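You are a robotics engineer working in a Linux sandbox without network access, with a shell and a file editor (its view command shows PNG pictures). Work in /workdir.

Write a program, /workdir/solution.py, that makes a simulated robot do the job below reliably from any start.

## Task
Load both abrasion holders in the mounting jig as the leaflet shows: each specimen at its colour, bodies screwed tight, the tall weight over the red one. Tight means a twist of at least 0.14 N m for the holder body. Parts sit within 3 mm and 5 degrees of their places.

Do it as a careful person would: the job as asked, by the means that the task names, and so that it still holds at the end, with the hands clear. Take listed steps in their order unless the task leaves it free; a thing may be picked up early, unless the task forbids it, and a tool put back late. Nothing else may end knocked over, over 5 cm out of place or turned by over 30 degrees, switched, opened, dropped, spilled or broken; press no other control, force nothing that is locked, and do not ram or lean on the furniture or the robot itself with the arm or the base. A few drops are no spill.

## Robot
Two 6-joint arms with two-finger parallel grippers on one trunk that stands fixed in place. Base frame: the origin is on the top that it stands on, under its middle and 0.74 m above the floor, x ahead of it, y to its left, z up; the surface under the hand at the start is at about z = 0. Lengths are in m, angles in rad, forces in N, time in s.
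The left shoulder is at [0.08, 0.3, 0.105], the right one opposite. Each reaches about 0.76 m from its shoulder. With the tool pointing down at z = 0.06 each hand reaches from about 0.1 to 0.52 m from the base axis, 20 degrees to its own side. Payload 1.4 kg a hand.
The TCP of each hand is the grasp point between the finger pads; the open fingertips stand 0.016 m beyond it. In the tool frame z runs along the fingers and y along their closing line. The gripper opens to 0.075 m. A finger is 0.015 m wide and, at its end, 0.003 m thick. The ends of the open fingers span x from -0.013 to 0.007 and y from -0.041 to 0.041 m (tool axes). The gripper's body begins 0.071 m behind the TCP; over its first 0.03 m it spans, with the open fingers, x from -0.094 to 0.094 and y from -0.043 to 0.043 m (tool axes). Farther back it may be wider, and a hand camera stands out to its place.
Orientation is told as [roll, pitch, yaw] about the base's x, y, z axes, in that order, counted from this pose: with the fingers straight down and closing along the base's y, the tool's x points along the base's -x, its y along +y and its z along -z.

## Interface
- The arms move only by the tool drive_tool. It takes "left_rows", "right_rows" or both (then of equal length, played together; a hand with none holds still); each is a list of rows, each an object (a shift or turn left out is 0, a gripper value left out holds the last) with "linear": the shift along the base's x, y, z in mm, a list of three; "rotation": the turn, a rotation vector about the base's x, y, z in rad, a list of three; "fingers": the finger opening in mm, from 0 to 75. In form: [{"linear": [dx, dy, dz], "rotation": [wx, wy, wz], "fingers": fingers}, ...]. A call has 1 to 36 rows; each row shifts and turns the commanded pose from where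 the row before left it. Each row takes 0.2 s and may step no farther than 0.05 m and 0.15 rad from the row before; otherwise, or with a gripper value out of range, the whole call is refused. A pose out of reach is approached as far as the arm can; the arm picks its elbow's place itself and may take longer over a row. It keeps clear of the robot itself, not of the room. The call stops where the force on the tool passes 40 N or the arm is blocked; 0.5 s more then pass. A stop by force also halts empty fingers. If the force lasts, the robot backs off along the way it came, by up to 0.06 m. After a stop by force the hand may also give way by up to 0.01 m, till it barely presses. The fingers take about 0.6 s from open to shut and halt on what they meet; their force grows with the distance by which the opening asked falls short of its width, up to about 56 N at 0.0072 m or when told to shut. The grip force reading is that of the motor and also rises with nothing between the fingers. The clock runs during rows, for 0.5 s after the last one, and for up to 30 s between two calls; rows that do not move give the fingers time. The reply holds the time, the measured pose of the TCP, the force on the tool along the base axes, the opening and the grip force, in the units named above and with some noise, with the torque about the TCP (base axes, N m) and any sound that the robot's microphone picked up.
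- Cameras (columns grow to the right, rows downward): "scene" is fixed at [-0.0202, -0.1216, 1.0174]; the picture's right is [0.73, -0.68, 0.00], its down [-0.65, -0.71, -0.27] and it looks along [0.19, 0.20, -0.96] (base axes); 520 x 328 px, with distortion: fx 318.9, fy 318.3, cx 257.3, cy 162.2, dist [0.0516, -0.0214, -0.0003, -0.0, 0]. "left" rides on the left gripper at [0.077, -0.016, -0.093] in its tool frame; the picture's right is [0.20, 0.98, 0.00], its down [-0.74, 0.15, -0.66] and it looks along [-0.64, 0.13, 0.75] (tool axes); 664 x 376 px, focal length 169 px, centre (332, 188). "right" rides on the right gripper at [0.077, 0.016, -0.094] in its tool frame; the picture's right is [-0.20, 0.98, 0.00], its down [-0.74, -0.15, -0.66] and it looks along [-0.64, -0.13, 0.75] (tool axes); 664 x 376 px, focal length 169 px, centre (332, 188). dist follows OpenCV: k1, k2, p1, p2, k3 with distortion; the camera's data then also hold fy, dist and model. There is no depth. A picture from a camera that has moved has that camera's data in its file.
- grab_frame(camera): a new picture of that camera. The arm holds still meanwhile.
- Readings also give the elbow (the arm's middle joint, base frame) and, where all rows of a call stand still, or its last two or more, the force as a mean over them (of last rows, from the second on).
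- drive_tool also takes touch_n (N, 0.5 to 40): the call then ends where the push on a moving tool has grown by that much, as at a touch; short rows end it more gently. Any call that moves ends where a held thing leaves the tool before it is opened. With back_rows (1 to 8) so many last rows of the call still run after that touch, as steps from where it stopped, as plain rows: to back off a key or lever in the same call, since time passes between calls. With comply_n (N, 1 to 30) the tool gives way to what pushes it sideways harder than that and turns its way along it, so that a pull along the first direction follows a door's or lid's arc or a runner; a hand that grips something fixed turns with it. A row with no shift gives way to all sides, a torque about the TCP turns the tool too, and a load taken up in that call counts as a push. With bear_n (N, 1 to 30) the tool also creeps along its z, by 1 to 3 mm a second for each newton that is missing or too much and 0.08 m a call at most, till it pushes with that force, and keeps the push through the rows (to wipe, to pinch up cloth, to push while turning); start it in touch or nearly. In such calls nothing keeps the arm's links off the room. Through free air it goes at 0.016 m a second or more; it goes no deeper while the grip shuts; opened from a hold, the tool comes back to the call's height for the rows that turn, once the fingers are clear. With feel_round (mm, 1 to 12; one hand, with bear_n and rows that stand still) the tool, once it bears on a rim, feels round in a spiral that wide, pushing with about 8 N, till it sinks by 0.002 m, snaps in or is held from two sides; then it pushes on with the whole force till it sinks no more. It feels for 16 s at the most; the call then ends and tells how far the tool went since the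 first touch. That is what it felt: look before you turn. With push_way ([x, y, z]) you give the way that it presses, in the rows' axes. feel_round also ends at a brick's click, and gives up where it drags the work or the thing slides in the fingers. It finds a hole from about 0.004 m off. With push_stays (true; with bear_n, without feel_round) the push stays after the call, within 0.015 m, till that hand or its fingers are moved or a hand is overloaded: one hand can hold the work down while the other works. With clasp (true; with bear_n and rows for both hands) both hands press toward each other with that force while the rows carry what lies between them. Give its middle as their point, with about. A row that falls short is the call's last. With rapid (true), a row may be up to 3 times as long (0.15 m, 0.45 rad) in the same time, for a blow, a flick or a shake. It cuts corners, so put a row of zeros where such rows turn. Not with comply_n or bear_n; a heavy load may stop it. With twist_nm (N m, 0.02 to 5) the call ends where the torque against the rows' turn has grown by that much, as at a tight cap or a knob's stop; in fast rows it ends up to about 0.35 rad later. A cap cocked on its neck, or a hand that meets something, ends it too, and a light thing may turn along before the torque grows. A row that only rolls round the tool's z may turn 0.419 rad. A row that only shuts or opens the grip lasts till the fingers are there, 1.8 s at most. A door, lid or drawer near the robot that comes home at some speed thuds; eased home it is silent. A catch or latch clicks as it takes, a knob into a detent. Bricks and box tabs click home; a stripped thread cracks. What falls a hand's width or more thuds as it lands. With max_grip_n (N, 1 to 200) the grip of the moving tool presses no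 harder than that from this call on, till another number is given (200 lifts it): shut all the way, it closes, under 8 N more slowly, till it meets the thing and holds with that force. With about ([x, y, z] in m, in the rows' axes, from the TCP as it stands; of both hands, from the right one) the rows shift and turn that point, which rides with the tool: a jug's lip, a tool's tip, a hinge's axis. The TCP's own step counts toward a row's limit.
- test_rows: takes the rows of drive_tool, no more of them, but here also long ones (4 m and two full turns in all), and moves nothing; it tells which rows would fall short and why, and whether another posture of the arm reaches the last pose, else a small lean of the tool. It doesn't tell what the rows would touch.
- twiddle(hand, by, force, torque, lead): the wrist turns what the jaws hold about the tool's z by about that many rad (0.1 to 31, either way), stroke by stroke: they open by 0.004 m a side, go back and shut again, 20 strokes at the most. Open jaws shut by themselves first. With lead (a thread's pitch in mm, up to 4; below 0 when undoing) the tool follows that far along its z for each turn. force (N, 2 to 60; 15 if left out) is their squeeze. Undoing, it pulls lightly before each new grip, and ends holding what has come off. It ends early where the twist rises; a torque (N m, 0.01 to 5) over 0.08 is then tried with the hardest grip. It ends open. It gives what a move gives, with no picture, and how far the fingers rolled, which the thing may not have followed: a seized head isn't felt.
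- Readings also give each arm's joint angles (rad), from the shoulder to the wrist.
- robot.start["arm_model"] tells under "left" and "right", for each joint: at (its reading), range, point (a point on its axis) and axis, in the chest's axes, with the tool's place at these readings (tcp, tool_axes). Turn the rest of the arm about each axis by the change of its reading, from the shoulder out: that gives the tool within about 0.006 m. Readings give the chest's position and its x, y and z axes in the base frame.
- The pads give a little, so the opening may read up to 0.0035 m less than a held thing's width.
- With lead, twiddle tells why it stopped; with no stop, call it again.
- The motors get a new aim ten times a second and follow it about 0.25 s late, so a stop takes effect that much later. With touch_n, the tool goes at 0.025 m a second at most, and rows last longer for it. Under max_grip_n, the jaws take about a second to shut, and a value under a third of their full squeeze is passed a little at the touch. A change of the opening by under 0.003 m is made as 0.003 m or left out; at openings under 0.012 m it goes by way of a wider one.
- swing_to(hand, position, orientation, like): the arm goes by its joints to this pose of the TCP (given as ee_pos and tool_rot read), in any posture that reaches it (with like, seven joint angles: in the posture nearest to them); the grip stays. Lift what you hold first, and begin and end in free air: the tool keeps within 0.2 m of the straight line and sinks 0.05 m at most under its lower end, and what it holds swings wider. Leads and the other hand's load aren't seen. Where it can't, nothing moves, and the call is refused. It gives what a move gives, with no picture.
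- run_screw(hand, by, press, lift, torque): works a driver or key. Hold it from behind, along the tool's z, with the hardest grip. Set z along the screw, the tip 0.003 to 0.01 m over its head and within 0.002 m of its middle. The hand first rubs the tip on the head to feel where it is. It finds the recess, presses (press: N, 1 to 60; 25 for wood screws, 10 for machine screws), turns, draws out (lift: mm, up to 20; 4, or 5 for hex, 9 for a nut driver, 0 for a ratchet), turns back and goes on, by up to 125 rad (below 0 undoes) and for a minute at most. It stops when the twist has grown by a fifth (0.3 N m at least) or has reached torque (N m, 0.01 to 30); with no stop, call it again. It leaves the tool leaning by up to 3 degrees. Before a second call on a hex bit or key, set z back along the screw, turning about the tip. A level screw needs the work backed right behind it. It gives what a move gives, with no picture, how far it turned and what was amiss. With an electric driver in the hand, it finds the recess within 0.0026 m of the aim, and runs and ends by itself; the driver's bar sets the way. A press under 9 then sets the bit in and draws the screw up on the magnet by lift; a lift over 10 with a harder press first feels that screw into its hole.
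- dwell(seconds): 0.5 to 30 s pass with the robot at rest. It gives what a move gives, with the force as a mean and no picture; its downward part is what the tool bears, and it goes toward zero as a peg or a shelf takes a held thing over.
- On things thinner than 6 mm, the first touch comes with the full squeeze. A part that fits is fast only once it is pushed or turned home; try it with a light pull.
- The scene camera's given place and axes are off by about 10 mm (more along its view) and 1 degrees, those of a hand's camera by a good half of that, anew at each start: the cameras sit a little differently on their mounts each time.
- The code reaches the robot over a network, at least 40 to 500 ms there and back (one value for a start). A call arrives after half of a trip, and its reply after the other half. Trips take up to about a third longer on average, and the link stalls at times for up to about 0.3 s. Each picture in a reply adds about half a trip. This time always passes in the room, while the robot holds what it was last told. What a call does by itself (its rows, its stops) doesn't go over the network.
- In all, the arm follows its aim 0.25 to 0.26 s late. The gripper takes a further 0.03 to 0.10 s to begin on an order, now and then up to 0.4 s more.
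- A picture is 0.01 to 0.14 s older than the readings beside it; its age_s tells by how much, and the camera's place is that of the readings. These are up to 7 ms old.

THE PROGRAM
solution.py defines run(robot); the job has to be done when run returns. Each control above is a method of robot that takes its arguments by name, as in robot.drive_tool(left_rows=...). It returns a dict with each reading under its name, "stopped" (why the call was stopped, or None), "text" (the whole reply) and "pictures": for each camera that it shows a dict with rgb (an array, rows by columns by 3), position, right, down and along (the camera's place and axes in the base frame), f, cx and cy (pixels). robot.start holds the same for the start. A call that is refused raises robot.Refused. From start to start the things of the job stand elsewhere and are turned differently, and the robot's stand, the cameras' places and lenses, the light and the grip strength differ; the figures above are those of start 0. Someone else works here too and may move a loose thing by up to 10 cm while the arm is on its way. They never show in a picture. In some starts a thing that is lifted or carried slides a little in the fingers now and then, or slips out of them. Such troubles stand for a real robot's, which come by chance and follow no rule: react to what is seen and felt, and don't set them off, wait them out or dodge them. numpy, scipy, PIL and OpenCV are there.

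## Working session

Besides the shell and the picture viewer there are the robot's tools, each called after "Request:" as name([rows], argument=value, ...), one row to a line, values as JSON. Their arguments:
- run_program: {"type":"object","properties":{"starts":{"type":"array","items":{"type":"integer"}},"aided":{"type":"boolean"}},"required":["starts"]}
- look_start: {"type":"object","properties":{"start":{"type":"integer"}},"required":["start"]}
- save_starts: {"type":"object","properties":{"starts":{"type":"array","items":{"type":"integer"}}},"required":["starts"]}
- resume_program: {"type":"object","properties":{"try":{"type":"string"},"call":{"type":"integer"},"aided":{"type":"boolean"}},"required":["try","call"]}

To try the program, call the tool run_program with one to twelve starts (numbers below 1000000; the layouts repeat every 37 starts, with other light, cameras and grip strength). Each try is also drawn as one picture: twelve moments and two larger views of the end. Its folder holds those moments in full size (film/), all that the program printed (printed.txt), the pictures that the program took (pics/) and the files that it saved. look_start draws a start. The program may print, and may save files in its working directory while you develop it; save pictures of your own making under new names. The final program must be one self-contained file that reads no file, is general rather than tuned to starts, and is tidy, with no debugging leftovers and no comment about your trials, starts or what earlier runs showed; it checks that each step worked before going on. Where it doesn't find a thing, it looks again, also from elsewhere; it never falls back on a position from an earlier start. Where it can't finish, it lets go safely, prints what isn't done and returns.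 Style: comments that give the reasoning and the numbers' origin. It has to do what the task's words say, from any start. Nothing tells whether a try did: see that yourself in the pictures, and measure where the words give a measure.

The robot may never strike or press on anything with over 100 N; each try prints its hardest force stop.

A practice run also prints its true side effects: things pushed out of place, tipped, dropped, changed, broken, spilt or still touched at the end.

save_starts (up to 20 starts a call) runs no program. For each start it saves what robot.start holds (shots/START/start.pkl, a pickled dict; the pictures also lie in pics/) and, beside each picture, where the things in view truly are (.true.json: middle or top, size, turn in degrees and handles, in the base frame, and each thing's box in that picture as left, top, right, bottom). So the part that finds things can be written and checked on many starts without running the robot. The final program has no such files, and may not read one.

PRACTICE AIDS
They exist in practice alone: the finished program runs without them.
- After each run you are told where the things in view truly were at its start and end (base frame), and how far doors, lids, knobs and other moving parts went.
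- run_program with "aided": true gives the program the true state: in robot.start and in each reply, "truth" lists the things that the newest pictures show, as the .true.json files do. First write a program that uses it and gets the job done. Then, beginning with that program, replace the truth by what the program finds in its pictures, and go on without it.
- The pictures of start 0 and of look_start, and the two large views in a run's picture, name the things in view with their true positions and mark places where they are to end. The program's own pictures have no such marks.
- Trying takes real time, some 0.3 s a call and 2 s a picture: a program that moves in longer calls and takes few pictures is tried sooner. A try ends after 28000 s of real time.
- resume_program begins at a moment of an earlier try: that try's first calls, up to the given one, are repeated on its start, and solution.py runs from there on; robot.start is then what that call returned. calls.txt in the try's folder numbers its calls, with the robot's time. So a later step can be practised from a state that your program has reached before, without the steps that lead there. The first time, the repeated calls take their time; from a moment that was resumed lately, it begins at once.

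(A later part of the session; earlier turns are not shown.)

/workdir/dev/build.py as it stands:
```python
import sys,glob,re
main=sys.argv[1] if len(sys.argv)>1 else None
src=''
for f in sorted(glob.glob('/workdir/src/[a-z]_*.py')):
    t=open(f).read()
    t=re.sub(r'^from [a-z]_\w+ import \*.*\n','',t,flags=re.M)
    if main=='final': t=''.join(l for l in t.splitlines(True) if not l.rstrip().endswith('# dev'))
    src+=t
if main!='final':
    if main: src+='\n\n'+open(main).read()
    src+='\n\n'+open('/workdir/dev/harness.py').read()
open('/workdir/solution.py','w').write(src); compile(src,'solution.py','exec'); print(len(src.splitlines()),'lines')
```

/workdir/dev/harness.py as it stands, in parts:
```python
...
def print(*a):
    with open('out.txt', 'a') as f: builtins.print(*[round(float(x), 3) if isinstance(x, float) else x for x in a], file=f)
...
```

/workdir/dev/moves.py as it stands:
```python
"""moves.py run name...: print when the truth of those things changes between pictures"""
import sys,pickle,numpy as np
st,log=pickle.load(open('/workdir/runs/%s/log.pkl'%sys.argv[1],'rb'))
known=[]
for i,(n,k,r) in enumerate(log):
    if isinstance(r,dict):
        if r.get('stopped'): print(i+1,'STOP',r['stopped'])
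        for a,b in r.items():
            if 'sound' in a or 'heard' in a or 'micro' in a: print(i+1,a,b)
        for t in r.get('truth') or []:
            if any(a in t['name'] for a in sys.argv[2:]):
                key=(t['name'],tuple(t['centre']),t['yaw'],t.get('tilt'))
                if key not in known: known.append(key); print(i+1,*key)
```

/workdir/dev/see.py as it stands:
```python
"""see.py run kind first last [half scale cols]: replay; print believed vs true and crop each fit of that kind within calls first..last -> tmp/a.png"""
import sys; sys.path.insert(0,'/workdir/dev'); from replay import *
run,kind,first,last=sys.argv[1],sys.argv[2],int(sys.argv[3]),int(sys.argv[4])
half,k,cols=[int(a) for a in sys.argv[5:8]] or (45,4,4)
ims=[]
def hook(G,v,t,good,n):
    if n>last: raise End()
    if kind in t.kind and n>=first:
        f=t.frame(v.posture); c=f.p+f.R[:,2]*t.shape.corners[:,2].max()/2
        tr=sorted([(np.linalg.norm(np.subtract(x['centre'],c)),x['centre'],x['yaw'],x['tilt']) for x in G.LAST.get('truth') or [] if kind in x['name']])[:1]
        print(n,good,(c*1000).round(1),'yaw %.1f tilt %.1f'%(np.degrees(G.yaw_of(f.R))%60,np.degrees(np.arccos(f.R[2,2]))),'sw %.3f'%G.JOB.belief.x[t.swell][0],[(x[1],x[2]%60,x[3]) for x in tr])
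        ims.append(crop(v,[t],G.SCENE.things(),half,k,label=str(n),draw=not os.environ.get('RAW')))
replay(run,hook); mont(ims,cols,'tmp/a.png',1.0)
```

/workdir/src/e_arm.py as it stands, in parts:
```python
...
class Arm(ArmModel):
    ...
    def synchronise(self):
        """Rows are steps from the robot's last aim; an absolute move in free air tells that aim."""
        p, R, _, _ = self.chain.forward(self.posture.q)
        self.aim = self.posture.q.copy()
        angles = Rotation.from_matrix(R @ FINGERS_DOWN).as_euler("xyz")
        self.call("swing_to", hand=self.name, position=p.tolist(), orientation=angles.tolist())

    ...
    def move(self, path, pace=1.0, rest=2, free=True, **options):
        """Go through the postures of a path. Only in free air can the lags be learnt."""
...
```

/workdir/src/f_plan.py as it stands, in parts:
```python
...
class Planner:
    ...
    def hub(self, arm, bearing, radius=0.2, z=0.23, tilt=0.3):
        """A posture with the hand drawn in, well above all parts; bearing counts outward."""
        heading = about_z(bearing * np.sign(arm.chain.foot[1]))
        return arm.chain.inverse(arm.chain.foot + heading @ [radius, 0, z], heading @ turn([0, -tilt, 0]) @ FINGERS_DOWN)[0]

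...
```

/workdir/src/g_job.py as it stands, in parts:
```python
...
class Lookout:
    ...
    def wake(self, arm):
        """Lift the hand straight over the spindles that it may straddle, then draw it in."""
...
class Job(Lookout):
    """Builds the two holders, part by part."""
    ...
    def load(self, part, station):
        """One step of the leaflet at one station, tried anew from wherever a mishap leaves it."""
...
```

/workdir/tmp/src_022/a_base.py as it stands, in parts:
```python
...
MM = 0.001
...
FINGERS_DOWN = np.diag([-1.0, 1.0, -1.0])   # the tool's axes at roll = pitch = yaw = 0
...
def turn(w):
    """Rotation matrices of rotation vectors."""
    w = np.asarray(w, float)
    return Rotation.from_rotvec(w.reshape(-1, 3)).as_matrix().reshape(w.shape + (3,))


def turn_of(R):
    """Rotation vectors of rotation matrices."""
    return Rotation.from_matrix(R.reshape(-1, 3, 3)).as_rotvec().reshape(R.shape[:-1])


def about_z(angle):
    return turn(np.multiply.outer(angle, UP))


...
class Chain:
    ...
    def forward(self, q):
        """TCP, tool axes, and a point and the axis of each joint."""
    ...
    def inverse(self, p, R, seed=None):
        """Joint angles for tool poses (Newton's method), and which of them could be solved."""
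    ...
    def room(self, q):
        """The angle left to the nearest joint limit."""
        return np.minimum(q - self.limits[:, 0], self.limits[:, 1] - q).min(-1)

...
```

Request:
run_program(starts=[3,5,6,9,11,12,13,14,15,16,17,18], aided=true)

```text
start 3: the program ran to its end; ended at 2227 s after 1096 calls; force stops 0; side effects: none; picture: runs/024_start3/film.png
truly, at the start (base frame, m): holder ring middle [0.195, 0.186, 0.008], turned 156.0 degrees; blue specimen disc middle [0.268, 0.439, 0.021], turned -73.0 degrees; foam disc middle [0.326, 0.457, 0.022], turned -73.0 degrees; holder insert middle [0.324, -0.037, 0.01], turned -89.0 degrees; holder spindle middle [0.303, 0.322, 0.058], turned -73.0 degrees; low loading weight middle [0.464, -0.004, 0.01], turned -139.0 degrees; holder ring middle [0.416, 0.186, 0.008], turned 122.0 degrees; red specimen disc middle [0.285, 0.382, 0.021], turned -73.0 degrees; foam disc middle [0.343, 0.399, 0.022], turned -73.0 degrees; holder insert middle [0.367, -0.15, 0.01], turned 50.0 degrees; holder spindle middle [0.361, 0.34, 0.058], turned -73.0 degrees; tall loading weight middle [0.444, -0.113, 0.016], turned -157.0 degrees; holder body middle [0.577, -0.217, 0.024], turned 76.0 degrees; holder body middle [0.153, 0.057, 0.024], turned -158.0 degrees; specimen board middle [0.314, 0.39, 0.017], turned -73.0 degrees; leaflet middle [0.619, 0.135, 0.133], turned -92.0 degrees
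truly, at the end (base frame, m): holder ring middle [0.34, 0.055, 0.02], turned 89.0 degrees; holder spindle middle [0.159, -0.11, 0.048], turned -164.0 degrees; low loading weight middle [0.464, -0.004, 0.01], turned -139.0 degrees; tall loading weight middle [0.444, -0.113, 0.016], turned -157.0 degrees; holder body middle [0.34, 0.055, 0.045], turned 115.0 degrees; specimen board middle [0.314, 0.391, 0.017], turned -73.0 degrees
GAVE UP spindle 1 the spindle doesn't go into its place
calls 1096 pictures 272 real 4693s cpu 157s

start 5: the program ran to its end; ended at 1252 s after 661 calls; force stops 0; side effects: none; picture: runs/024_start5/film.png
truly, at the start (base frame, m): holder ring middle [0.179, 0.156, 0.008], turned -32.0 degrees; blue specimen disc middle [0.334, 0.285, 0.021], turned -75.0 degrees; foam disc middle [0.392, 0.3, 0.022], turned -75.0 degrees; holder insert middle [0.37, -0.301, 0.01], turned -179.0 degrees; holder spindle middle [0.366, 0.167, 0.058], turned -75.0 degrees; low loading weight middle [0.455, -0.107, 0.01], turned 90.0 degrees; holder ring middle [0.267, 0.421, 0.008], turned 39.0 degrees; red specimen disc middle [0.35, 0.227, 0.021], turned -75.0 degrees; foam disc middle [0.408, 0.243, 0.022], turned -75.0 degrees; holder insert middle [0.231, -0.085, 0.01], turned -176.0 degrees; holder spindle middle [0.424, 0.183, 0.058], turned -75.0 degrees; tall loading weight middle [0.487, -0.294, 0.016], turned -37.0 degrees; holder body middle [0.211, -0.199, 0.024], turned 83.0 degrees; holder body middle [0.371, -0.201, 0.024], turned 62.0 degrees; specimen board middle [0.379, 0.235, 0.017], turned -75.0 degrees; leaflet middle [0.609, -0.011, 0.133], turned -88.0 degrees
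truly, at the end (base frame, m): holder ring middle [0.34, -0.045, 0.02], turned -92.0 degrees; holder spindle middle [0.34, -0.045, 0.094], turned -120.0 degrees; low loading weight middle [0.34, 0.065, 0.111], turned 121.0 degrees; holder spindle middle [0.34, 0.065, 0.094], turned -90.0 degrees; tall loading weight middle [0.34, -0.045, 0.116], turned 8.0 degrees; holder body middle [0.34, 0.065, 0.045], turned 135.0 degrees; holder body middle [0.34, -0.045, 0.044], turned 86.0 degrees; specimen board middle [0.379, 0.234, 0.017], turned -75.0 degrees
DONE
calls 661 pictures 183 real 2744s cpu 144s

start 6: the program ran to its end; ended at 271 s after 97 calls; force stops 0; side effects: none; picture: runs/024_start6/film.png
truly, at the start (base frame, m): holder ring middle [0.066, 0.152, 0.008], turned 13.0 degrees; blue specimen disc middle [0.341, 0.312, 0.021], turned -79.0 degrees; foam disc middle [0.4, 0.323, 0.022], turned -79.0 degrees; holder insert middle [0.224, 0.005, 0.01], turned 115.0 degrees; holder spindle middle [0.365, 0.192, 0.058], turned -79.0 degrees; low loading weight middle [0.411, -0.241, 0.01], turned -135.0 degrees; holder ring middle [0.237, 0.162, 0.008], turned -5.0 degrees; red specimen disc middle [0.353, 0.253, 0.021], turned -79.0 degrees; foam disc middle [0.412, 0.264, 0.022], turned -79.0 degrees; holder insert middle [0.323, -0.128, 0.01], turned -69.0 degrees; holder spindle middle [0.423, 0.204, 0.058], turned -79.0 degrees; tall loading weight middle [0.248, -0.166, 0.016], turned -112.0 degrees; holder body middle [0.433, -0.057, 0.024], turned 40.0 degrees; holder body middle [0.225, -0.319, 0.024], turned -138.0 degrees; specimen board middle [0.382, 0.259, 0.017], turned -79.0 degrees; leaflet middle [0.609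, 0.04, 0.133], turned -93.0 degrees
truly, at the end (base frame, m): holder ring middle [0.066, 0.152, 0.008], turned 13.0 degrees; blue specimen disc middle [0.341, 0.312, 0.021], turned -79.0 degrees; foam disc middle [0.4, 0.323, 0.022], turned -79.0 degrees; holder insert middle [0.224, 0.005, 0.01], turned 115.0 degrees; holder spindle middle [0.365, 0.192, 0.058], turned -79.0 degrees; low loading weight middle [0.411, -0.241, 0.01], turned -135.0 degrees; holder ring middle [0.34, 0.065, 0.02], turned -30.0 degrees; red specimen disc middle [0.353, 0.253, 0.021], turned -79.0 degrees; foam disc middle [0.412, 0.264, 0.022], turned -79.0 degrees; holder spindle middle [0.423, 0.204, 0.058], turned -79.0 degrees; tall loading weight middle [0.248, -0.166, 0.016], turned -112.0 degrees; holder body middle [0.433, -0.057, 0.024], turned 40.0 degrees; holder body middle [0.225, -0.319, 0.024], turned -138.0 degrees; specimen board middle [0.382, 0.259, 0.017], turned -79.0 degrees
GAVE UP ring 1 the left arm was stopped: row 1 (row 1: the arm would meet the robot's body; short by 0.005 m and 0.017 rad)
calls 97 pictures 34 real 1244s cpu 101s

start 9: the program ran to its end; ended at 293 s after 108 calls; force stops 0; side effects: none; picture: runs/024_start9/film.png
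truly, at the start (base frame, m): holder ring middle [0.418, 0.109, 0.008], turned -167.0 degrees; blue specimen disc middle [0.3, 0.353, 0.021], turned -85.0 degrees; foam disc middle [0.36, 0.358, 0.022], turned -85.0 degrees; holder insert middle [0.357, -0.187, 0.01], turned -145.0 degrees; holder spindle middle [0.311, 0.232, 0.058], turned -85.0 degrees; low loading weight middle [0.471, -0.007, 0.01], turned -22.0 degrees; holder ring middle [0.029, 0.165, 0.008], turned 37.0 degrees; red specimen disc middle [0.305, 0.293, 0.021], turned -85.0 degrees; foam disc middle [0.365, 0.299, 0.022], turned -85.0 degrees; holder insert middle [0.268, -0.144, 0.01], turned 23.0 degrees; holder spindle middle [0.37, 0.237, 0.058], turned -85.0 degrees; tall loading weight middle [0.429, -0.264, 0.016], turned 98.0 degrees; holder body middle [0.34, -0.271, 0.024], turned -154.0 degrees; specimen board middle [0.335, 0.296, 0.017], turned -85.0 degrees; leaflet middle [0.621, 0.02, 0.133], turned -89.0 degrees
truly, at the end (base frame, m): holder ring middle [0.418, 0.109, 0.008], turned -167.0 degrees; blue specimen disc middle [0.3, 0.353, 0.021], turned -85.0 degrees; foam disc middle [0.36, 0.358, 0.022], turned -85.0 degrees; holder insert middle [0.357, -0.187, 0.01], turned -145.0 degrees; holder spindle middle [0.311, 0.232, 0.058], turned -85.0 degrees; low loading weight middle [0.471, -0.007, 0.01], turned -22.0 degrees; holder ring middle [0.029, 0.165, 0.008], turned 37.0 degrees; red specimen disc middle [0.305, 0.293, 0.021], turned -85.0 degrees; foam disc middle [0.365, 0.299, 0.022], turned -85.0 degrees; holder insert middle [0.268, -0.144, 0.01], turned 23.0 degrees; holder spindle middle [0.37, 0.237, 0.058], turned -85.0 degrees; tall loading weight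 middle [0.429, -0.264, 0.016], turned 98.0 degrees; holder body middle [0.34, -0.271, 0.024], turned -154.0 degrees; holder body middle [0.218, -0.402, 0.024], turned 153.0 degrees; specimen board middle [0.335, 0.296, 0.017], turned -85.0 degrees
GAVE UP ring 0 the left arm was stopped: row 1 (row 1: the arm would meet the robot's body; short by 0.016 m and 0.035 rad)
calls 108 pictures 30 real 1232s cpu 115s

start 11: the simulator could not run this start; take another

start 12: the simulator could not run this start; take another

start 13: the simulator could not run this start; take another

start 14: the simulator could not run this start; take another

start 15: the simulator could not run this start; take another

start 16: the simulator could not run this start; take another

start 17: the program ran to its end; ended at 1556 s after 846 calls; force stops 0; side effects: none; picture: runs/024_start17/film.png
truly, at the start (base frame, m): holder ring middle [0.304, 0.181, 0.008], turned 65.0 degrees; blue specimen disc middle [0.42, 0.069, 0.021], turned -88.0 degrees; foam disc middle [0.48, 0.071, 0.022], turned -88.0 degrees; holder insert middle [0.411, -0.211, 0.01], turned -167.0 degrees; holder spindle middle [0.423, -0.053, 0.058], turned -88.0 degrees; low loading weight middle [0.524, -0.509, 0.01], turned 177.0 degrees; holder ring middle [0.262, -0.013, 0.008], turned 90.0 degrees; red specimen disc middle [0.421, 0.009, 0.021], turned -88.0 degrees; foam disc middle [0.481, 0.011, 0.022], turned -88.0 degrees; holder insert middle [0.166, -0.494, 0.01], turned 85.0 degrees; holder spindle middle [0.483, -0.051, 0.058], turned -88.0 degrees; tall loading weight middle [0.392, -0.497, 0.016], turned 140.0 degrees; holder body middle [0.181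, -0.137, 0.024], turned 95.0 degrees; holder body middle [0.427, -0.299, 0.024], turned 44.0 degrees; leaflet middle [0.629, -0.19, 0.133], turned -90.0 degrees; specimen board middle [0.451, 0.01, 0.017], turned -88.0 degrees
truly, at the end (base frame, m): holder ring middle [0.34, -0.135, 0.02], turned 28.0 degrees; foam disc middle [0.34, -0.136, 0.017], turned -121.0 degrees; holder insert middle [0.341, -0.135, 0.029], turned -169.0 degrees; holder spindle middle [0.117, -0.165, 0.009], turned 175.0 degrees; low loading weight middle [0.34, -0.135, 0.111], turned -123.0 degrees; holder ring middle [0.34, -0.245, 0.02], turned 28.0 degrees; red specimen disc middle [0.34, -0.245, 0.015], turned -121.0 degrees; foam disc middle [0.339, -0.245, 0.017], turned -77.0 degrees; holder insert middle [0.34, -0.246, 0.029], turned 174.0 degrees; holder spindle middle [0.34, -0.135, 0.094], turned -90.0 degrees; holder body middle [0.34, -0.135, 0.045], turned 81.0 degrees; holder body middle [0.34, -0.245, 0.045], turned 58.0 degrees
DONE
calls 846 pictures 231 real 3433s cpu 148s

start 18: the program ran to its end; ended at 1264 s after 664 calls; force stops 0; side effects: none; picture: runs/024_start18/film.png
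truly, at the start (base frame, m): holder ring middle [0.351, 0.461, 0.008], turned -88.0 degrees; blue specimen disc middle [0.357, 0.279, 0.021], turned -80.0 degrees; foam disc middle [0.416, 0.289, 0.022], turned -80.0 degrees; holder spindle middle [0.378, 0.159, 0.058], turned -80.0 degrees; low loading weight middle [0.468, -0.236, 0.01], turned 73.0 degrees; holder ring middle [0.233, 0.003, 0.008], turned 82.0 degrees; red specimen disc middle [0.368, 0.22, 0.021], turned -80.0 degrees; foam disc middle [0.427, 0.23, 0.022], turned -80.0 degrees; holder insert middle [0.392, -0.34, 0.01], turned 43.0 degrees; holder spindle middle [0.437, 0.169, 0.058], turned -80.0 degrees; tall loading weight middle [0.345, -0.264, 0.016], turned 81.0 degrees; holder body middle [0.433, -0.01, 0.024], turned -92.0 degrees; holder body middle [0.181, -0.081, 0.024], turned 18.0 degrees; specimen board middle [0.397, 0.225, 0.017], turned -80.0 degrees; leaflet middle [0.622, 0.018, 0.133], turned -91.0 degrees
truly, at the end (base frame, m): holder ring middle [0.34, 0.065, 0.02], turned 148.0 degrees; holder spindle middle [0.34, -0.045, 0.094], turned -90.0 degrees; low loading weight middle [0.34, 0.065, 0.111], turned 117.0 degrees; holder ring middle [0.34, -0.045, 0.02], turned 88.0 degrees; holder spindle middle [0.34, 0.065, 0.094], turned -91.0 degrees; tall loading weight middle [0.34, -0.045, 0.116], turned 111.0 degrees; holder body middle [0.34, 0.065, 0.045], turned -100.0 degrees; holder body middle [0.34, -0.045, 0.045], turned 4.0 degrees; specimen board middle [0.397, 0.225, 0.017], turned -80.0 degrees
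DONE
calls 664 pictures 185 real 2724s cpu 140s
```

```bash
cd /workdir; ls runs/024_start12; cat > dev/brief.sh <<'EOF'
for r in "$@"; do echo "=== $r"; grep -e WIDE -e '^[a-z]' -e blocked -e 'placed.*False' -e 'placed.*None' -e '== ck' -e Traceback -e Error runs/$r/out.txt | cut -c1-130 | awk '/^== ck/{h=$0;next}{if(h){print h;h=""};print}' | uniq -c | sed 's/^ *1 //' | head -${N:-40}; done
EOF
sh dev/brief.sh 024_start3 024_start5 024_start6 024_start9 024_start17 024_start18; grep -h tamped runs/024*/out.txt | awk '{printf "%s%s ",substr($2,1,1),$3}'; echo; grep -h 'turned 1[23]' runs/024*/out.txt
```

```text
out.txt
pics
printed.txt
solution.py
=== 024_start3
== ck 573 ('spindle', 1)
      WIDE 0 spindle 1.33 104 5.1
    blocked spindle 56.217 [-1.732 -1.316] [-0.003  0.023] [0.2, -1.0, 3.2]
    blocked spindle 56.487 [-0.4   -1.226] [-0.007  0.021] [4.9, -4.7, 6.6]
    blocked spindle 56.423 [-0.136 -2.452] [-0.008  0.024] [4.2, -3.8, 5.5]
    blocked spindle 56.359 [-1.36  -0.362] [-0.01   0.022] [3.2, -3.6, 4.9]
    blocked spindle 56.48 [ 0.14 -0.86] [-0.01  0.03] [4.2, -4.9, 5.6]
    blocked spindle 56.459 [-1.603 -1.664] [-0.012  0.02 ] [4.0, -3.4, 7.3]
spindle: the spindle doesn't go into its place
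    blocked spindle 56.292 [-1.877 -1.7  ] [-0.011  0.028] [3.2, -2.8, 6.2]
    blocked spindle 56.339 [-1.224 -0.222] [-0.008  0.022] [2.8, -4.4, 5.9]
    blocked spindle 56.352 [-0.203 -1.035] [-0.01   0.024] [5.0, -4.6, 7.1]
    blocked spindle 56.385 [-2.679  0.35 ] [-0.004  0.028] [3.6, -2.9, 6.1]
    blocked spindle 56.322 [-0.55  -1.028] [-0.007  0.027] [4.4, -4.9, 5.8]
    blocked spindle 56.444 [-1.43  -2.357] [-0.008  0.021] [3.7, -3.4, 5.2]
spindle: the spindle doesn't go into its place
    blocked spindle 56.08 [-0.658 -1.471] [-0.004  0.024] [3.2, -1.3, 10.5]
    blocked spindle 56.329 [-0.629 -0.872] [-0.003  0.019] [-3.4, 2.5, 4.1]
    blocked spindle 56.653 [-0.377 -1.304] [-0.01   0.019] [5.4, -5.7, 6.4]
    blocked spindle 56.211 [-2.97  -0.125] [-0.001  0.018] [1.4, -2.8, 11.2]
    blocked spindle 56.014 [-1.456  0.572] [0.   0.02] [-1.8, 2.6, 5.9]
    blocked spindle 56.189 [-2.549 -2.592] [-0.005  0.019] [-1.3, 1.0, 9.1]
spindle: the spindle doesn't go into its place
    blocked spindle 56.447 [-2.782 -0.896] [-0.006  0.017] [3.0, -3.4, 6.0]
    blocked spindle 56.633 [-3.572 -1.454] [-0.007  0.019] [4.7, -3.4, 5.4]
    blocked spindle 56.656 [-3.039 -1.296] [-0.004  0.019] [1.7, -3.0, 4.0]
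    blocked spindle 56.535 [-1.538  0.585] [-0.009  0.022] [4.3, -4.5, 6.3]
    blocked spindle 56.553 [-1.015  0.004] [-0.005  0.019] [3.8, -4.1, 6.2]
    blocked spindle 56.607 [-3.    -0.264] [-0.008  0.02 ] [3.7, -4.2, 5.8]
spindle: the spindle doesn't go into its place
    blocked spindle 56.289 [-1.696 -2.417] [-0.006  0.027] [4.7, -3.9, 6.4]
    blocked spindle 56.611 [-0.152 -2.131] [-0.017  0.027] [1.5, -1.7, 3.4]
    blocked spindle 56.531 [-0.596 -3.073] [-0.005  0.026] [4.6, -5.2, 5.7]
    blocked spindle 56.431 [-1.353 -2.047] [-0.01   0.025] [2.8, -1.5, 4.7]
    blocked spindle 56.535 [-0.364 -2.006] [-0.011  0.027] [2.7, -2.1, 4.0]
    blocked spindle 56.601 [-1.639 -2.638] [-0.008  0.021] [4.4, -5.0, 5.6]
spindle: the spindle doesn't go into its place
    blocked spindle 56.286 [-0.72  -3.808] [-0.012  0.032] [3.8, -2.8, 5.5]
    blocked spindle 56.439 [-0.54  -2.555] [-0.01   0.029] [4.7, -3.9, 6.5]
    blocked spindle 56.287 [ 1.747 -3.495] [-0.017  0.025] [4.5, -4.1, 6.0]
=== 024_start5
== ck 114 ('specimen', 0)
      WIDE 0 ring 0.98 104 1.2
== ck 305 ('body', 0)
    blocked body 15.652 [-0.399  3.754] [-0.015 -0.016] [-6.1, -7.0, -2.4]
=== 024_start6
== ck 80 ('ring', 1)
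ring: the left arm was stopped: row 1 (row 1: the arm would meet the robot's body; short by 0.004 m and 0.017 rad)
ring: the left arm was stopped: row 1 (row 1: the arm would meet the robot's body; short by 0.005 m and 0.017 rad)
      4 ring: the left arm was stopped: row 1 (row 1: the arm would meet the robot's body; short by 0.006 m and 0.017 rad)
      2 ring: the left arm was stopped: row 1 (row 1: the arm would meet the robot's body; short by 0.005 m and 0.017 rad)
=== 024_start9
== ck 49 ('ring', 0)
ring: the left arm was stopped: row 2 (row 2: the arm would meet the robot's body; short by 0.006 m and 0.052 rad)
      3 ring: the left arm was stopped: row 3 (row 3: the arm would meet the robot's body; short by 0.006 m and 0.052 rad)
ring: the left arm was stopped: row 1 (row 1: the arm would meet the robot's body; short by 0.019 m and 0.035 rad)
ring: the left arm was stopped: row 5 (row 5: the arm would meet the robot's body; short by 0.003 m and 0.035 rad)
ring: the left arm was stopped: row 2 (row 2: the arm would meet the robot's body; short by 0.005 m and 0.035 rad)
ring: the left arm was stopped: row 1 (row 1: the arm would meet the robot's body; short by 0.016 m and 0.035 rad)
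=== 024_start17
== ck 249 ('insert', 0)
      WIDE 0 ring 1.13 81 1.5
    blocked insert 15.65 [-1.243 -6.334] [-0.009  0.011] [4.1, 1.0, 7.3]
    placed insert False 6.5 0.0
== ck 289 ('insert', 1)
insert: the right arm was stopped: stopped in row 7 (right hand): the held thing left the tool; the commanded pose is now the meas
== ck 338 ('body', 0)
    blocked body 15.841 [-0.254  2.536] [-0.012 -0.013] [4.8, 2.0, 4.8]
== ck 597 ('spindle', 1)
      WIDE 0 spindle 1.18 101 5.0
    blocked spindle 56.489 [ 0.38  -1.397] [-0.019  0.009] [-4.2, -0.4, 6.2]
    blocked spindle 56.301 [ 0.571 -0.237] [-0.018  0.005] [-3.6, -0.4, 6.0]
    blocked spindle 56.421 [-0.193 -2.039] [-0.009  0.011] [-4.0, -0.8, 4.7]
    blocked spindle 56.648 [-1.183  0.326] [-0.015  0.001] [3.3, 1.1, 8.0]
    blocked spindle 56.646 [-0.099  0.133] [-0.012  0.004] [3.6, 1.4, 6.9]
    blocked spindle 56.573 [-0.873 -2.928] [-0.019  0.007] [1.0, 0.2, 6.4]
spindle: the spindle doesn't go into its place
    blocked spindle 56.252 [ 0.964 -2.027] [-0.018 -0.001] [-3.1, -0.3, 7.5]
    blocked spindle 56.412 [ 0.231 -1.673] [-0.019  0.004] [-5.4, -0.9, 6.0]
    blocked spindle 56.436 [ 1.77  -0.662] [-0.016  0.001] [-4.5, -0.6, 4.9]
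    blocked spindle 56.293 [-1.411 -1.655] [-0.014  0.002] [-5.0, -1.2, 6.7]
    blocked spindle 56.527 [ 0.603 -0.245] [-0.02   0.005] [-4.8, 0.0, 5.3]
    blocked spindle 56.366 [ 1.925 -2.768] [-0.019  0.009] [-4.6, -0.6, 5.5]
spindle: the spindle doesn't go into its place
    blocked spindle 56.405 [ 1.206 -1.706] [-0.024  0.004] [-6.3, -0.8, 4.2]
    blocked spindle 56.41 [ 0.993 -1.674] [-0.022  0.01 ] [-4.6, -0.2, 5.9]
    blocked spindle 56.289 [ 2.312 -2.075] [-0.017  0.015] [-5.8, -0.9, 5.0]
    blocked spindle 56.262 [-0.172 -2.132] [-0.022  0.01 ] [-3.9, -0.1, 6.8]
    blocked spindle 56.399 [ 1.835 -1.09 ] [-0.022  0.012] [-1.4, 0.1, 7.8]
    placed spindle False 35.0 0.0
== ck 820 ('tall weight', 1)
    placed tall weight False 88.999 0.001
=== 024_start18
== ck 229 ('insert', 0)
    placed insert False 6.5 0.0
== ck 425 ('body', 1)
      WIDE 0 ring 1.22 52 1.2
s5.183 s5.096 f8.466 f7.517 s6.227 s6.405 f9.211 f9.001 s5.735 s6.352 f8.413 f8.57 s5.581 s5.628 f8.625 f8.931 
    turned 12.38 8.291 [0.07 0.08 0.16 0.23 0.28 0.28 0.31 0.31 0.33 0.3  0.34 0.52]
    turned 12.66 8.404 [0.09 0.15 0.22 0.21 0.23 0.28 0.3  0.29 0.28 0.31 0.43 0.79]
    turned 12.18 8.037 [0.12 0.1  0.07 0.12 0.08 0.1  0.1  0.07 0.09 0.08 0.13 0.1 ]
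    turned 12.7 7.824 [0.1  0.2  0.21 0.23 0.26 0.3  0.32 0.32 0.32 0.32 0.36 0.65]
    turned 12.7 8.261 [0.1  0.05 0.08 0.16 0.19 0.23 0.27 0.26 0.35 0.3  0.34 0.65]
    turned 12.46 8.175 [0.21 0.24 0.24 0.27 0.26 0.27 0.29 0.31 0.38 0.34 0.31 0.61]
    turned 12.82 8.552 [0.11 0.07 0.11 0.13 0.14 0.12 0.12 0.08 0.14 0.12 0.48 0.59]
    turned 12.74 8.082 [0.12 0.08 0.15 0.25 0.25 0.29 0.3  0.34 0.32 0.34 0.31 0.61]
    turned 12.9 8.492 [0.09 0.1  0.18 0.09 0.27 0.25 0.29 0.32 0.31 0.08 0.07 0.67]
```

```bash
cd /workdir; for s in 11 12 13 14 15 16; do echo "$s $(stat -c %y runs/024_start$s/out.txt | cut -c12-19) $(grep '== ck' runs/024_start$s/out.txt | tail -1)"; done; N=12 sh dev/brief.sh 024_start1[1-6]; awk '/== ck 573/,/blocked/' runs/024_start3/out.txt | grep -v -e 'fit jig' -e 'fit board' -e settle | head -20; python dev/moves.py 024_start3 spindle | awk '$1>573 && $1<603'; python dev/moves.py 024_start17 insert | awk '$1>248 && $1<340'
```

```text
11 00:58:56 
12 00:48:39 
13 00:58:37 
14 00:58:31 
15 00:58:36 
16 00:48:38 
=== 024_start1[1-6]
== ck 573 ('spindle', 1)
  choose spindle 1 left 0.506 take 0.444 tilt 0.12 None
      fit spindle 1.25 109 0.6
      fit spindle 1.11 109 1.0
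      fit spindle 1.03 110 0.7
      fit spindle 1.21 108 1.4
      fit spindle 1.25 108 0.7
   gripped spindle 0.017 58.2
      fit spindle 0.90 102 1.2
      WIDE 0 spindle 1.33 104 5.1
      fit spindle 1.22 99 3.6
      fit body 1.05 108 0.4
      fit spindle 1.27 98 0.7
      fit spindle 1.39 98 0.4
    dipped spindle 55.31 [-0.023 -0.732] [ 0.009 -0.004] [-5.9, 5.4, 2.8]
    wrung spindle 55.805 [-1.552 -1.523] [-0.003  0.023] [0.2, -1.0, 3.2]
    blocked spindle 56.217 [-1.732 -1.316] [-0.003  0.023] [0.2, -1.0, 3.2]
585 holder spindle (0.304, 0.323, 0.091) -73.0 0
587 holder spindle (0.33, 0.063, 0.129) -135.0 1
589 holder spindle (0.331, 0.061, 0.123) -135.0 0
591 holder spindle (0.332, 0.062, 0.123) -136.0 1
593 holder spindle (0.332, 0.062, 0.116) -136.0 1
595 holder spindle (0.332, 0.061, 0.116) -136.0 2
596 holder spindle (0.332, 0.063, 0.116) -149.0 0
597 holder spindle (0.331, 0.058, 0.126) -135.0 1
599 holder spindle (0.332, 0.063, 0.124) -140.0 1
601 holder spindle (0.332, 0.062, 0.116) -140.0 2
263 holder insert (0.41, -0.212, 0.032) -166.0 1
265 holder insert (0.335, -0.132, 0.059) -152.0 0
267 holder insert (0.338, -0.133, 0.045) -151.0 1
269 holder insert (0.34, -0.136, 0.045) -147.0 1
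271 holder insert (0.339, -0.138, 0.038) -147.0 0
274 holder insert (0.337, -0.145, 0.038) -166.0 1
275 holder insert (0.341, -0.139, 0.045) -152.0 1
277 holder insert (0.34, -0.135, 0.046) -156.0 1
278 holder insert (0.34, -0.136, 0.046) -155.0 1
280 holder insert (0.34, -0.136, 0.046) -154.0 1
282 holder insert (0.34, -0.136, 0.036) -154.0 1
285 holder insert (0.341, -0.135, 0.028) -169.0 0
287 holder insert (0.341, -0.135, 0.029) -169.0 0
301 STOP stopped in row 7 (right hand): the held thing left the tool; the commanded pose is now the measured one
301 holder insert (0.169, -0.502, 0.01) 85.0 0
322 holder insert (0.17, -0.502, 0.01) 85.0 0
323 holder insert (0.17, -0.503, 0.037) 85.0 0
325 holder insert (0.339, -0.242, 0.056) -171.0 0
327 holder insert (0.341, -0.243, 0.046) -171.0 2
329 holder insert (0.341, -0.244, 0.046) -169.0 2
331 holder insert (0.338, -0.245, 0.037) -169.0 0
333 holder insert (0.339, -0.245, 0.036) -169.0 0
334 holder insert (0.34, -0.246, 0.029) 173.0 1
```

```bash
cd /workdir; python dev/see.py 024_start3 spindle 580 598 60 3 4 | tail -12
```

```text
582 True [298.2 322.6  57.5] yaw 46.6 tilt 0.3 sw -0.006 [([0.303, 0.323, 0.058], 47.0, 0)]
583 True [298.2 322.5  57.5] yaw 46.6 tilt 0.3 sw -0.007 [([0.303, 0.323, 0.058], 47.0, 0)]
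586 True [307.3 326.   93.5] yaw 46.4 tilt 0.8 sw -0.166 [([0.304, 0.323, 0.091], 47.0, 0)]
588 True [333.1  55.5 128.7] yaw 45.1 tilt 1.0 sw -0.147 [([0.33, 0.063, 0.129], 45.0, 1)]
590 True [333.7  53.7 123. ] yaw 44.9 tilt 1.1 sw -0.147 [([0.331, 0.061, 0.123], 45.0, 0)]
592 True [334.4  54.2 123. ] yaw 43.4 tilt 1.0 sw -0.145 [([0.332, 0.062, 0.123], 44.0, 1)]
598 True [334.1  50.9 126.5] yaw 44.6 tilt 2.2 sw -0.148 [([0.331, 0.058, 0.126], 45.0, 1)]
```

View /workdir/tmp/a.png

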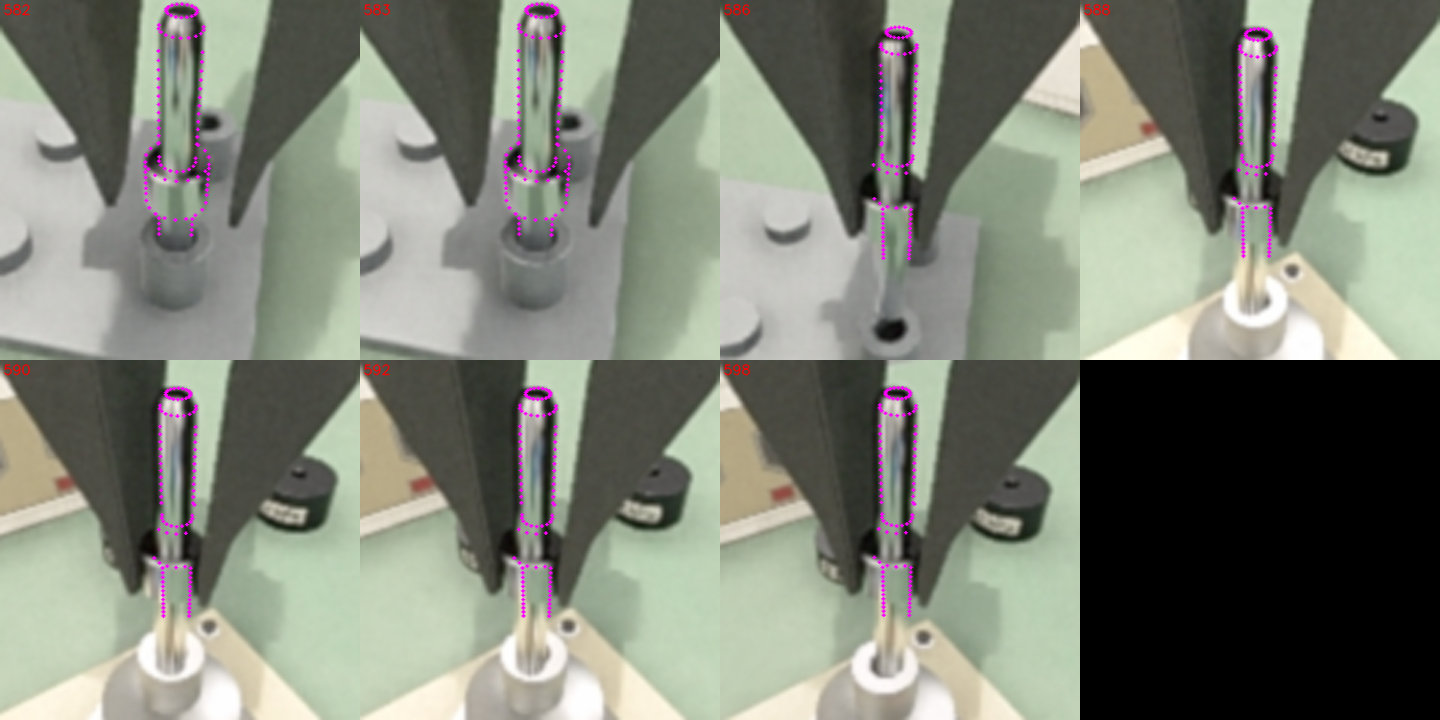

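```bash
cd /workdir
grep -e choose runs/024_start6/out.txt runs/024_start9/out.txt | head; python - <<'EOF'
import pickle,numpy as np
for r in ('024_start6','024_start9'):
    st,log=pickle.load(open('runs/%s/log.pkl'%r,'rb'))
    c=0
    for i,(n,k,x) in enumerate(log):
        if isinstance(x,dict) and any('out of reach' in a for a in x):
            c+=1
            if c<4: print(r,i+1,x['left_ee_pos'],x['left_tool_rot'],x['left_joint angles'],x['left_elbow'],[ (a,x[a]) for a in x if 'out of reach' in a])
print(st['arm_model']['left'])
EOF
```

```text
runs/024_start6/out.txt:  choose ring 0 left 0.353 take 0.334 tilt 0.0 None
runs/024_start6/out.txt:  choose ring 1 left 0.627 take 0.563 tilt 0.0 None
runs/024_start9/out.txt:  choose ring 0 left 0.435 take 0.41 tilt 0.0 None
runs/024_start9/out.txt:  choose ring 0 left 1.025 take 0.999 tilt 0.0 None
runs/024_start9/out.txt:  choose ring 0 left 2.434 take 2.408 tilt 0.0 None
runs/024_start9/out.txt:  choose ring 0 left 3.122 take 3.096 tilt 0.0 None
runs/024_start9/out.txt:  choose ring 0 left 4.433 take 4.408 tilt 0.0 None
runs/024_start9/out.txt:  choose ring 0 left 5.122 take 5.096 tilt 0.0 None
runs/024_start9/out.txt:  choose ring 0 left 6.434 take 6.408 tilt 0.0 None
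runs/024_start9/out.txt:  choose ring 0 left 7.116 take 7.09 tilt 0.0 None
024_start6 89 [0.0486, 0.1177, 0.0286] [-0.101, -0.052, -0.332] [1.417, -0.332, 0.0, 2.487, 0.873, 1.571, 1.082] [0.0499, 0.3649, 0.355] [('left hand out of reach, approached as far as the arm can', "row 1 (row 1: the arm would meet the robot's body; short by 0.004 m and 0.017 rad)")]
024_start6 90 [0.0486, 0.1177, 0.0285] [-0.101, -0.052, -0.332] [1.417, -0.332, 0.0, 2.487, 0.873, 1.571, 1.082] [0.0499, 0.3649, 0.355] [('left hand out of reach, approached as far as the arm can', "row 1 (row 1: the arm would meet the robot's body; short by 0.005 m and 0.017 rad)")]
024_start6 91 [0.0486, 0.1177, 0.0285] [-0.101, -0.052, -0.332] [1.417, -0.332, 0.0, 2.487, 0.873, 1.571, 1.082] [0.0499, 0.3649, 0.355] [('left hand out of reach, approached as far as the arm can', "row 1 (row 1: the arm would meet the robot's body; short by 0.006 m and 0.017 rad)")]
024_start9 53 [0.0286, 0.161, 0.0832] [-0.155, -0.146, -0.939] [1.564, -0.597, 0.0, 2.403, 1.126, 1.529, 0.616] [0.0591, 0.4282, 0.3239] [('left hand out of reach, approached as far as the arm can', "row 2 (row 2: the arm would meet the robot's body; short by 0.006 m and 0.052 rad)")]
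024_start9 60 [0.0255, 0.1597, 0.0768] [0.14, -0.127, -3.058] [2.03, -0.618, 0.0, 2.435, 1.138, 1.534, -1.016] [0.119, 0.419, 0.32] [('left hand out of reach, approached as far as the arm can', "row 3 (row 3: the arm would meet the robot's body; short by 0.006 m and 0.052 rad)")]
024_start9 67 [0.0263, 0.1612, 0.0831] [-0.145, -0.129, -0.949] [1.578, -0.572, 0.0, 2.393, 1.133, 1.529, 0.623] [0.061, 0.4228, 0.327] [('left hand out of reach, approached as far as the arm can', "row 3 (row 3: the arm would meet the robot's body; short by 0.006 m and 0.052 rad)")]
{'at': [0.00977, 0.44157, 0.0, 1.3076, 1.40656, 1.55893, 0.01326], 'range': [[-2.58309, 3.01942], [-1.53589, 2.05949], [0.0, 0.0], [0.03491, 3.05433], [-1.53589, 1.53589], [0.03491, 3.10669], [-2.05949, 2.05949]], 'point': [[0.06, 0.3, -0.0409], [0.08, 0.2998, 0.0], [0.08, 0.2998, 0.0], [0.1928, 0.2987, 0.2387], [0.4446, 0.2962, 0.2543], [0.483, 0.2959, 0.1798], [0.443, 0.2959, 0.145]], 'axis': [[0.0, 0.0, -1.0], [0.0097, 1.0, 0.0], [0.0, 0.0, 0.0], [0.0097, 1.0, 0.0], [0.0097, 1.0, 0.0], [0.9999, -0.0097, -0.014], [0.0141, 0.0118, 0.9998]], 'slides': [False, False, False, False, False, False, False], 'tcp': [0.3972, 0.2942, 0.0147], 'tool_axes': [[-0.9999, -0.0036, 0.0142], [-0.0037, 0.9999, -0.0117], [-0.0141, -0.0118, -0.9998]]}
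```

View /workdir/runs/024_start9/film.png

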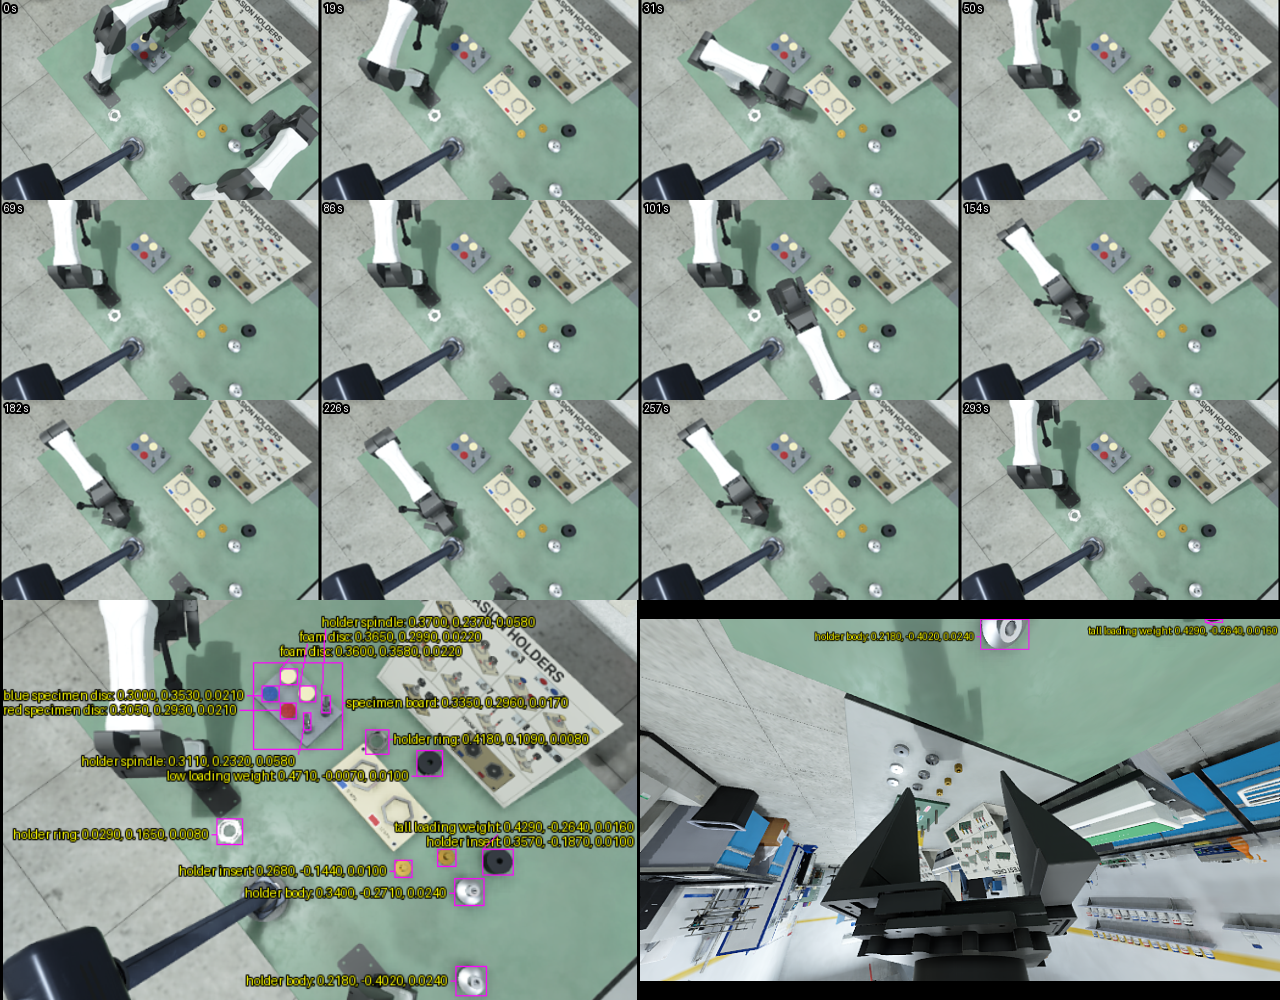

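```bash
cd /workdir; cat > tmp/m2.py <<'EOF'
def run(robot):
    import pickle
    job=Job(robot); arm=job.arms[0]; job.wake(arm); job.wake(job.arms[1])
    arm.move([job.planner.hub(arm,-0.8,0.25,0.15,0.1)]); arm.synchronise()
    rng=np.random.default_rng(0); out=[]
    p0,R0,_,_=arm.chain.forward(arm.aim)
    while len(out)<900:
        p=np.array([rng.uniform(-0.03,0.22),rng.uniform(0.0,0.22),rng.uniform(0.02,0.12)])
        R=about_z(rng.uniform(-np.pi,np.pi))@turn([0,-rng.choice([0,0,0.24,0.48,0.72]),0])@FINGERS_DOWN
        q,ok=arm.chain.inverse(p,R)
        if not ok or arm.chain.room(q)<0.03: continue
        path=np.linspace(arm.aim,q,7)
        P,RR,_,_=arm.chain.forward(path)
        rows=[{'linear':(s/MM).tolist(),'rotation':w.tolist()} for s,w in zip(np.diff(P,axis=0),turn_of(RR[1:]@np.swapaxes(RR[:-1],1,2)))]
        try: r=robot.test_rows(left_rows=rows)
        except robot.Refused as e: r={'text':'REF '+str(e)}
        if len(out)<3: print(r)
        out.append((q,r['text']))
    pickle.dump(out,open('map.pkl','wb'))
EOF
python dev/build.py tmp/m2.py; python - <<'EOF'
import pickle,numpy as np
st,log=pickle.load(open('/workdir/runs/024_start6/log.pkl','rb'))
for i in range(80,90):
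    n,k,x=log[i]; print(i+1,n,x.get('left_ee_pos'),x.get('left_tool_rot'),x.get('left_joint angles'),np.sum([r['linear'] for r in k.get('left_rows',[{'linear':0}])],0).round())
EOF
```

```text
2017 lines
81 drive_tool [0.0523, 0.1224, 0.092] [-0.269, -0.171, -0.321] [1.419, -0.616, 0.0, 2.398, 1.044, 1.595, 1.07] [-285.   79.   21.]
82 grab_frame None None None 0
83 drive_tool [0.0501, 0.1226, 0.0592] [-0.1, -0.047, -0.354] [1.403, -0.382, 0.0, 2.391, 1.023, 1.562, 1.047] [ -0.  -5. -27.]
84 grab_frame None None None 0
85 drive_tool [0.0476, 0.1201, 0.0425] [-0.112, -0.056, -0.342] [1.417, -0.374, 0.0, 2.454, 0.935, 1.566, 1.072] [ -1.   9. -26.]
86 grab_frame None None None 0
87 drive_tool [0.0491, 0.1168, 0.0316] [-0.113, -0.063, -0.33] [1.419, -0.351, 0.0, 2.485, 0.876, 1.574, 1.084] [  1.   2. -11.]
88 drive_tool [0.0486, 0.1177, 0.0286] [-0.102, -0.054, -0.332] [1.417, -0.332, 0.0, 2.487, 0.873, 1.571, 1.082] [-0.  8. -3.]
89 drive_tool [0.0486, 0.1177, 0.0286] [-0.101, -0.052, -0.332] [1.417, -0.332, 0.0, 2.487, 0.873, 1.571, 1.082] [0. 3. 0.]
90 drive_tool [0.0486, 0.1177, 0.0285] [-0.101, -0.052, -0.332] [1.417, -0.332, 0.0, 2.487, 0.873, 1.571, 1.082] [-1.  5. -1.]
```

Request:
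run_program(starts=[9], aided=true)

```text
start 9: the program ran to its end; ended at 273 s after 908 calls; force stops 0; side effects: none; picture: runs/025_start9/film.png
truly, at the start (base frame, m): holder ring middle [0.418, 0.109, 0.008], turned -167.0 degrees; blue specimen disc middle [0.3, 0.353, 0.021], turned -85.0 degrees; foam disc middle [0.36, 0.358, 0.022], turned -85.0 degrees; holder insert middle [0.357, -0.187, 0.01], turned -145.0 degrees; holder spindle middle [0.311, 0.232, 0.058], turned -85.0 degrees; low loading weight middle [0.471, -0.007, 0.01], turned -22.0 degrees; holder ring middle [0.029, 0.165, 0.008], turned 37.0 degrees; red specimen disc middle [0.305, 0.293, 0.021], turned -85.0 degrees; foam disc middle [0.365, 0.299, 0.022], turned -85.0 degrees; holder insert middle [0.268, -0.144, 0.01], turned 23.0 degrees; holder spindle middle [0.37, 0.237, 0.058], turned -85.0 degrees; tall loading weight middle [0.429, -0.264, 0.016], turned 98.0 degrees; holder body middle [0.34, -0.271, 0.024], turned -154.0 degrees; specimen board middle [0.335, 0.296, 0.017], turned -85.0 degrees; leaflet middle [0.621, 0.02, 0.133], turned -89.0 degrees
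truly, at the end (base frame, m): holder ring middle [0.418, 0.109, 0.008], turned -167.0 degrees; blue specimen disc middle [0.3, 0.353, 0.021], turned -85.0 degrees; foam disc middle [0.36, 0.358, 0.022], turned -85.0 degrees; holder insert middle [0.357, -0.187, 0.01], turned -145.0 degrees; holder spindle middle [0.311, 0.232, 0.058], turned -85.0 degrees; low loading weight middle [0.471, -0.007, 0.01], turned -22.0 degrees; holder ring middle [0.029, 0.165, 0.008], turned 37.0 degrees; red specimen disc middle [0.305, 0.293, 0.021], turned -85.0 degrees; foam disc middle [0.365, 0.299, 0.022], turned -85.0 degrees; holder insert middle [0.268, -0.144, 0.01], turned 23.0 degrees; holder spindle middle [0.37, 0.237, 0.058], turned -85.0 degrees; tall loading weight middle [0.429, -0.264, 0.016], turned 98.0 degrees; holder body middle [0.34, -0.271, 0.024], turned -154.0 degrees; holder body middle [0.218, -0.402, 0.024], turned 153.0 degrees; specimen board middle [0.335, 0.296, 0.017], turned -85.0 degrees; leaflet middle [0.621, 0.02, 0.133], turned -89.0 degrees
calls 908 pictures 0 real 195s cpu 3s
```

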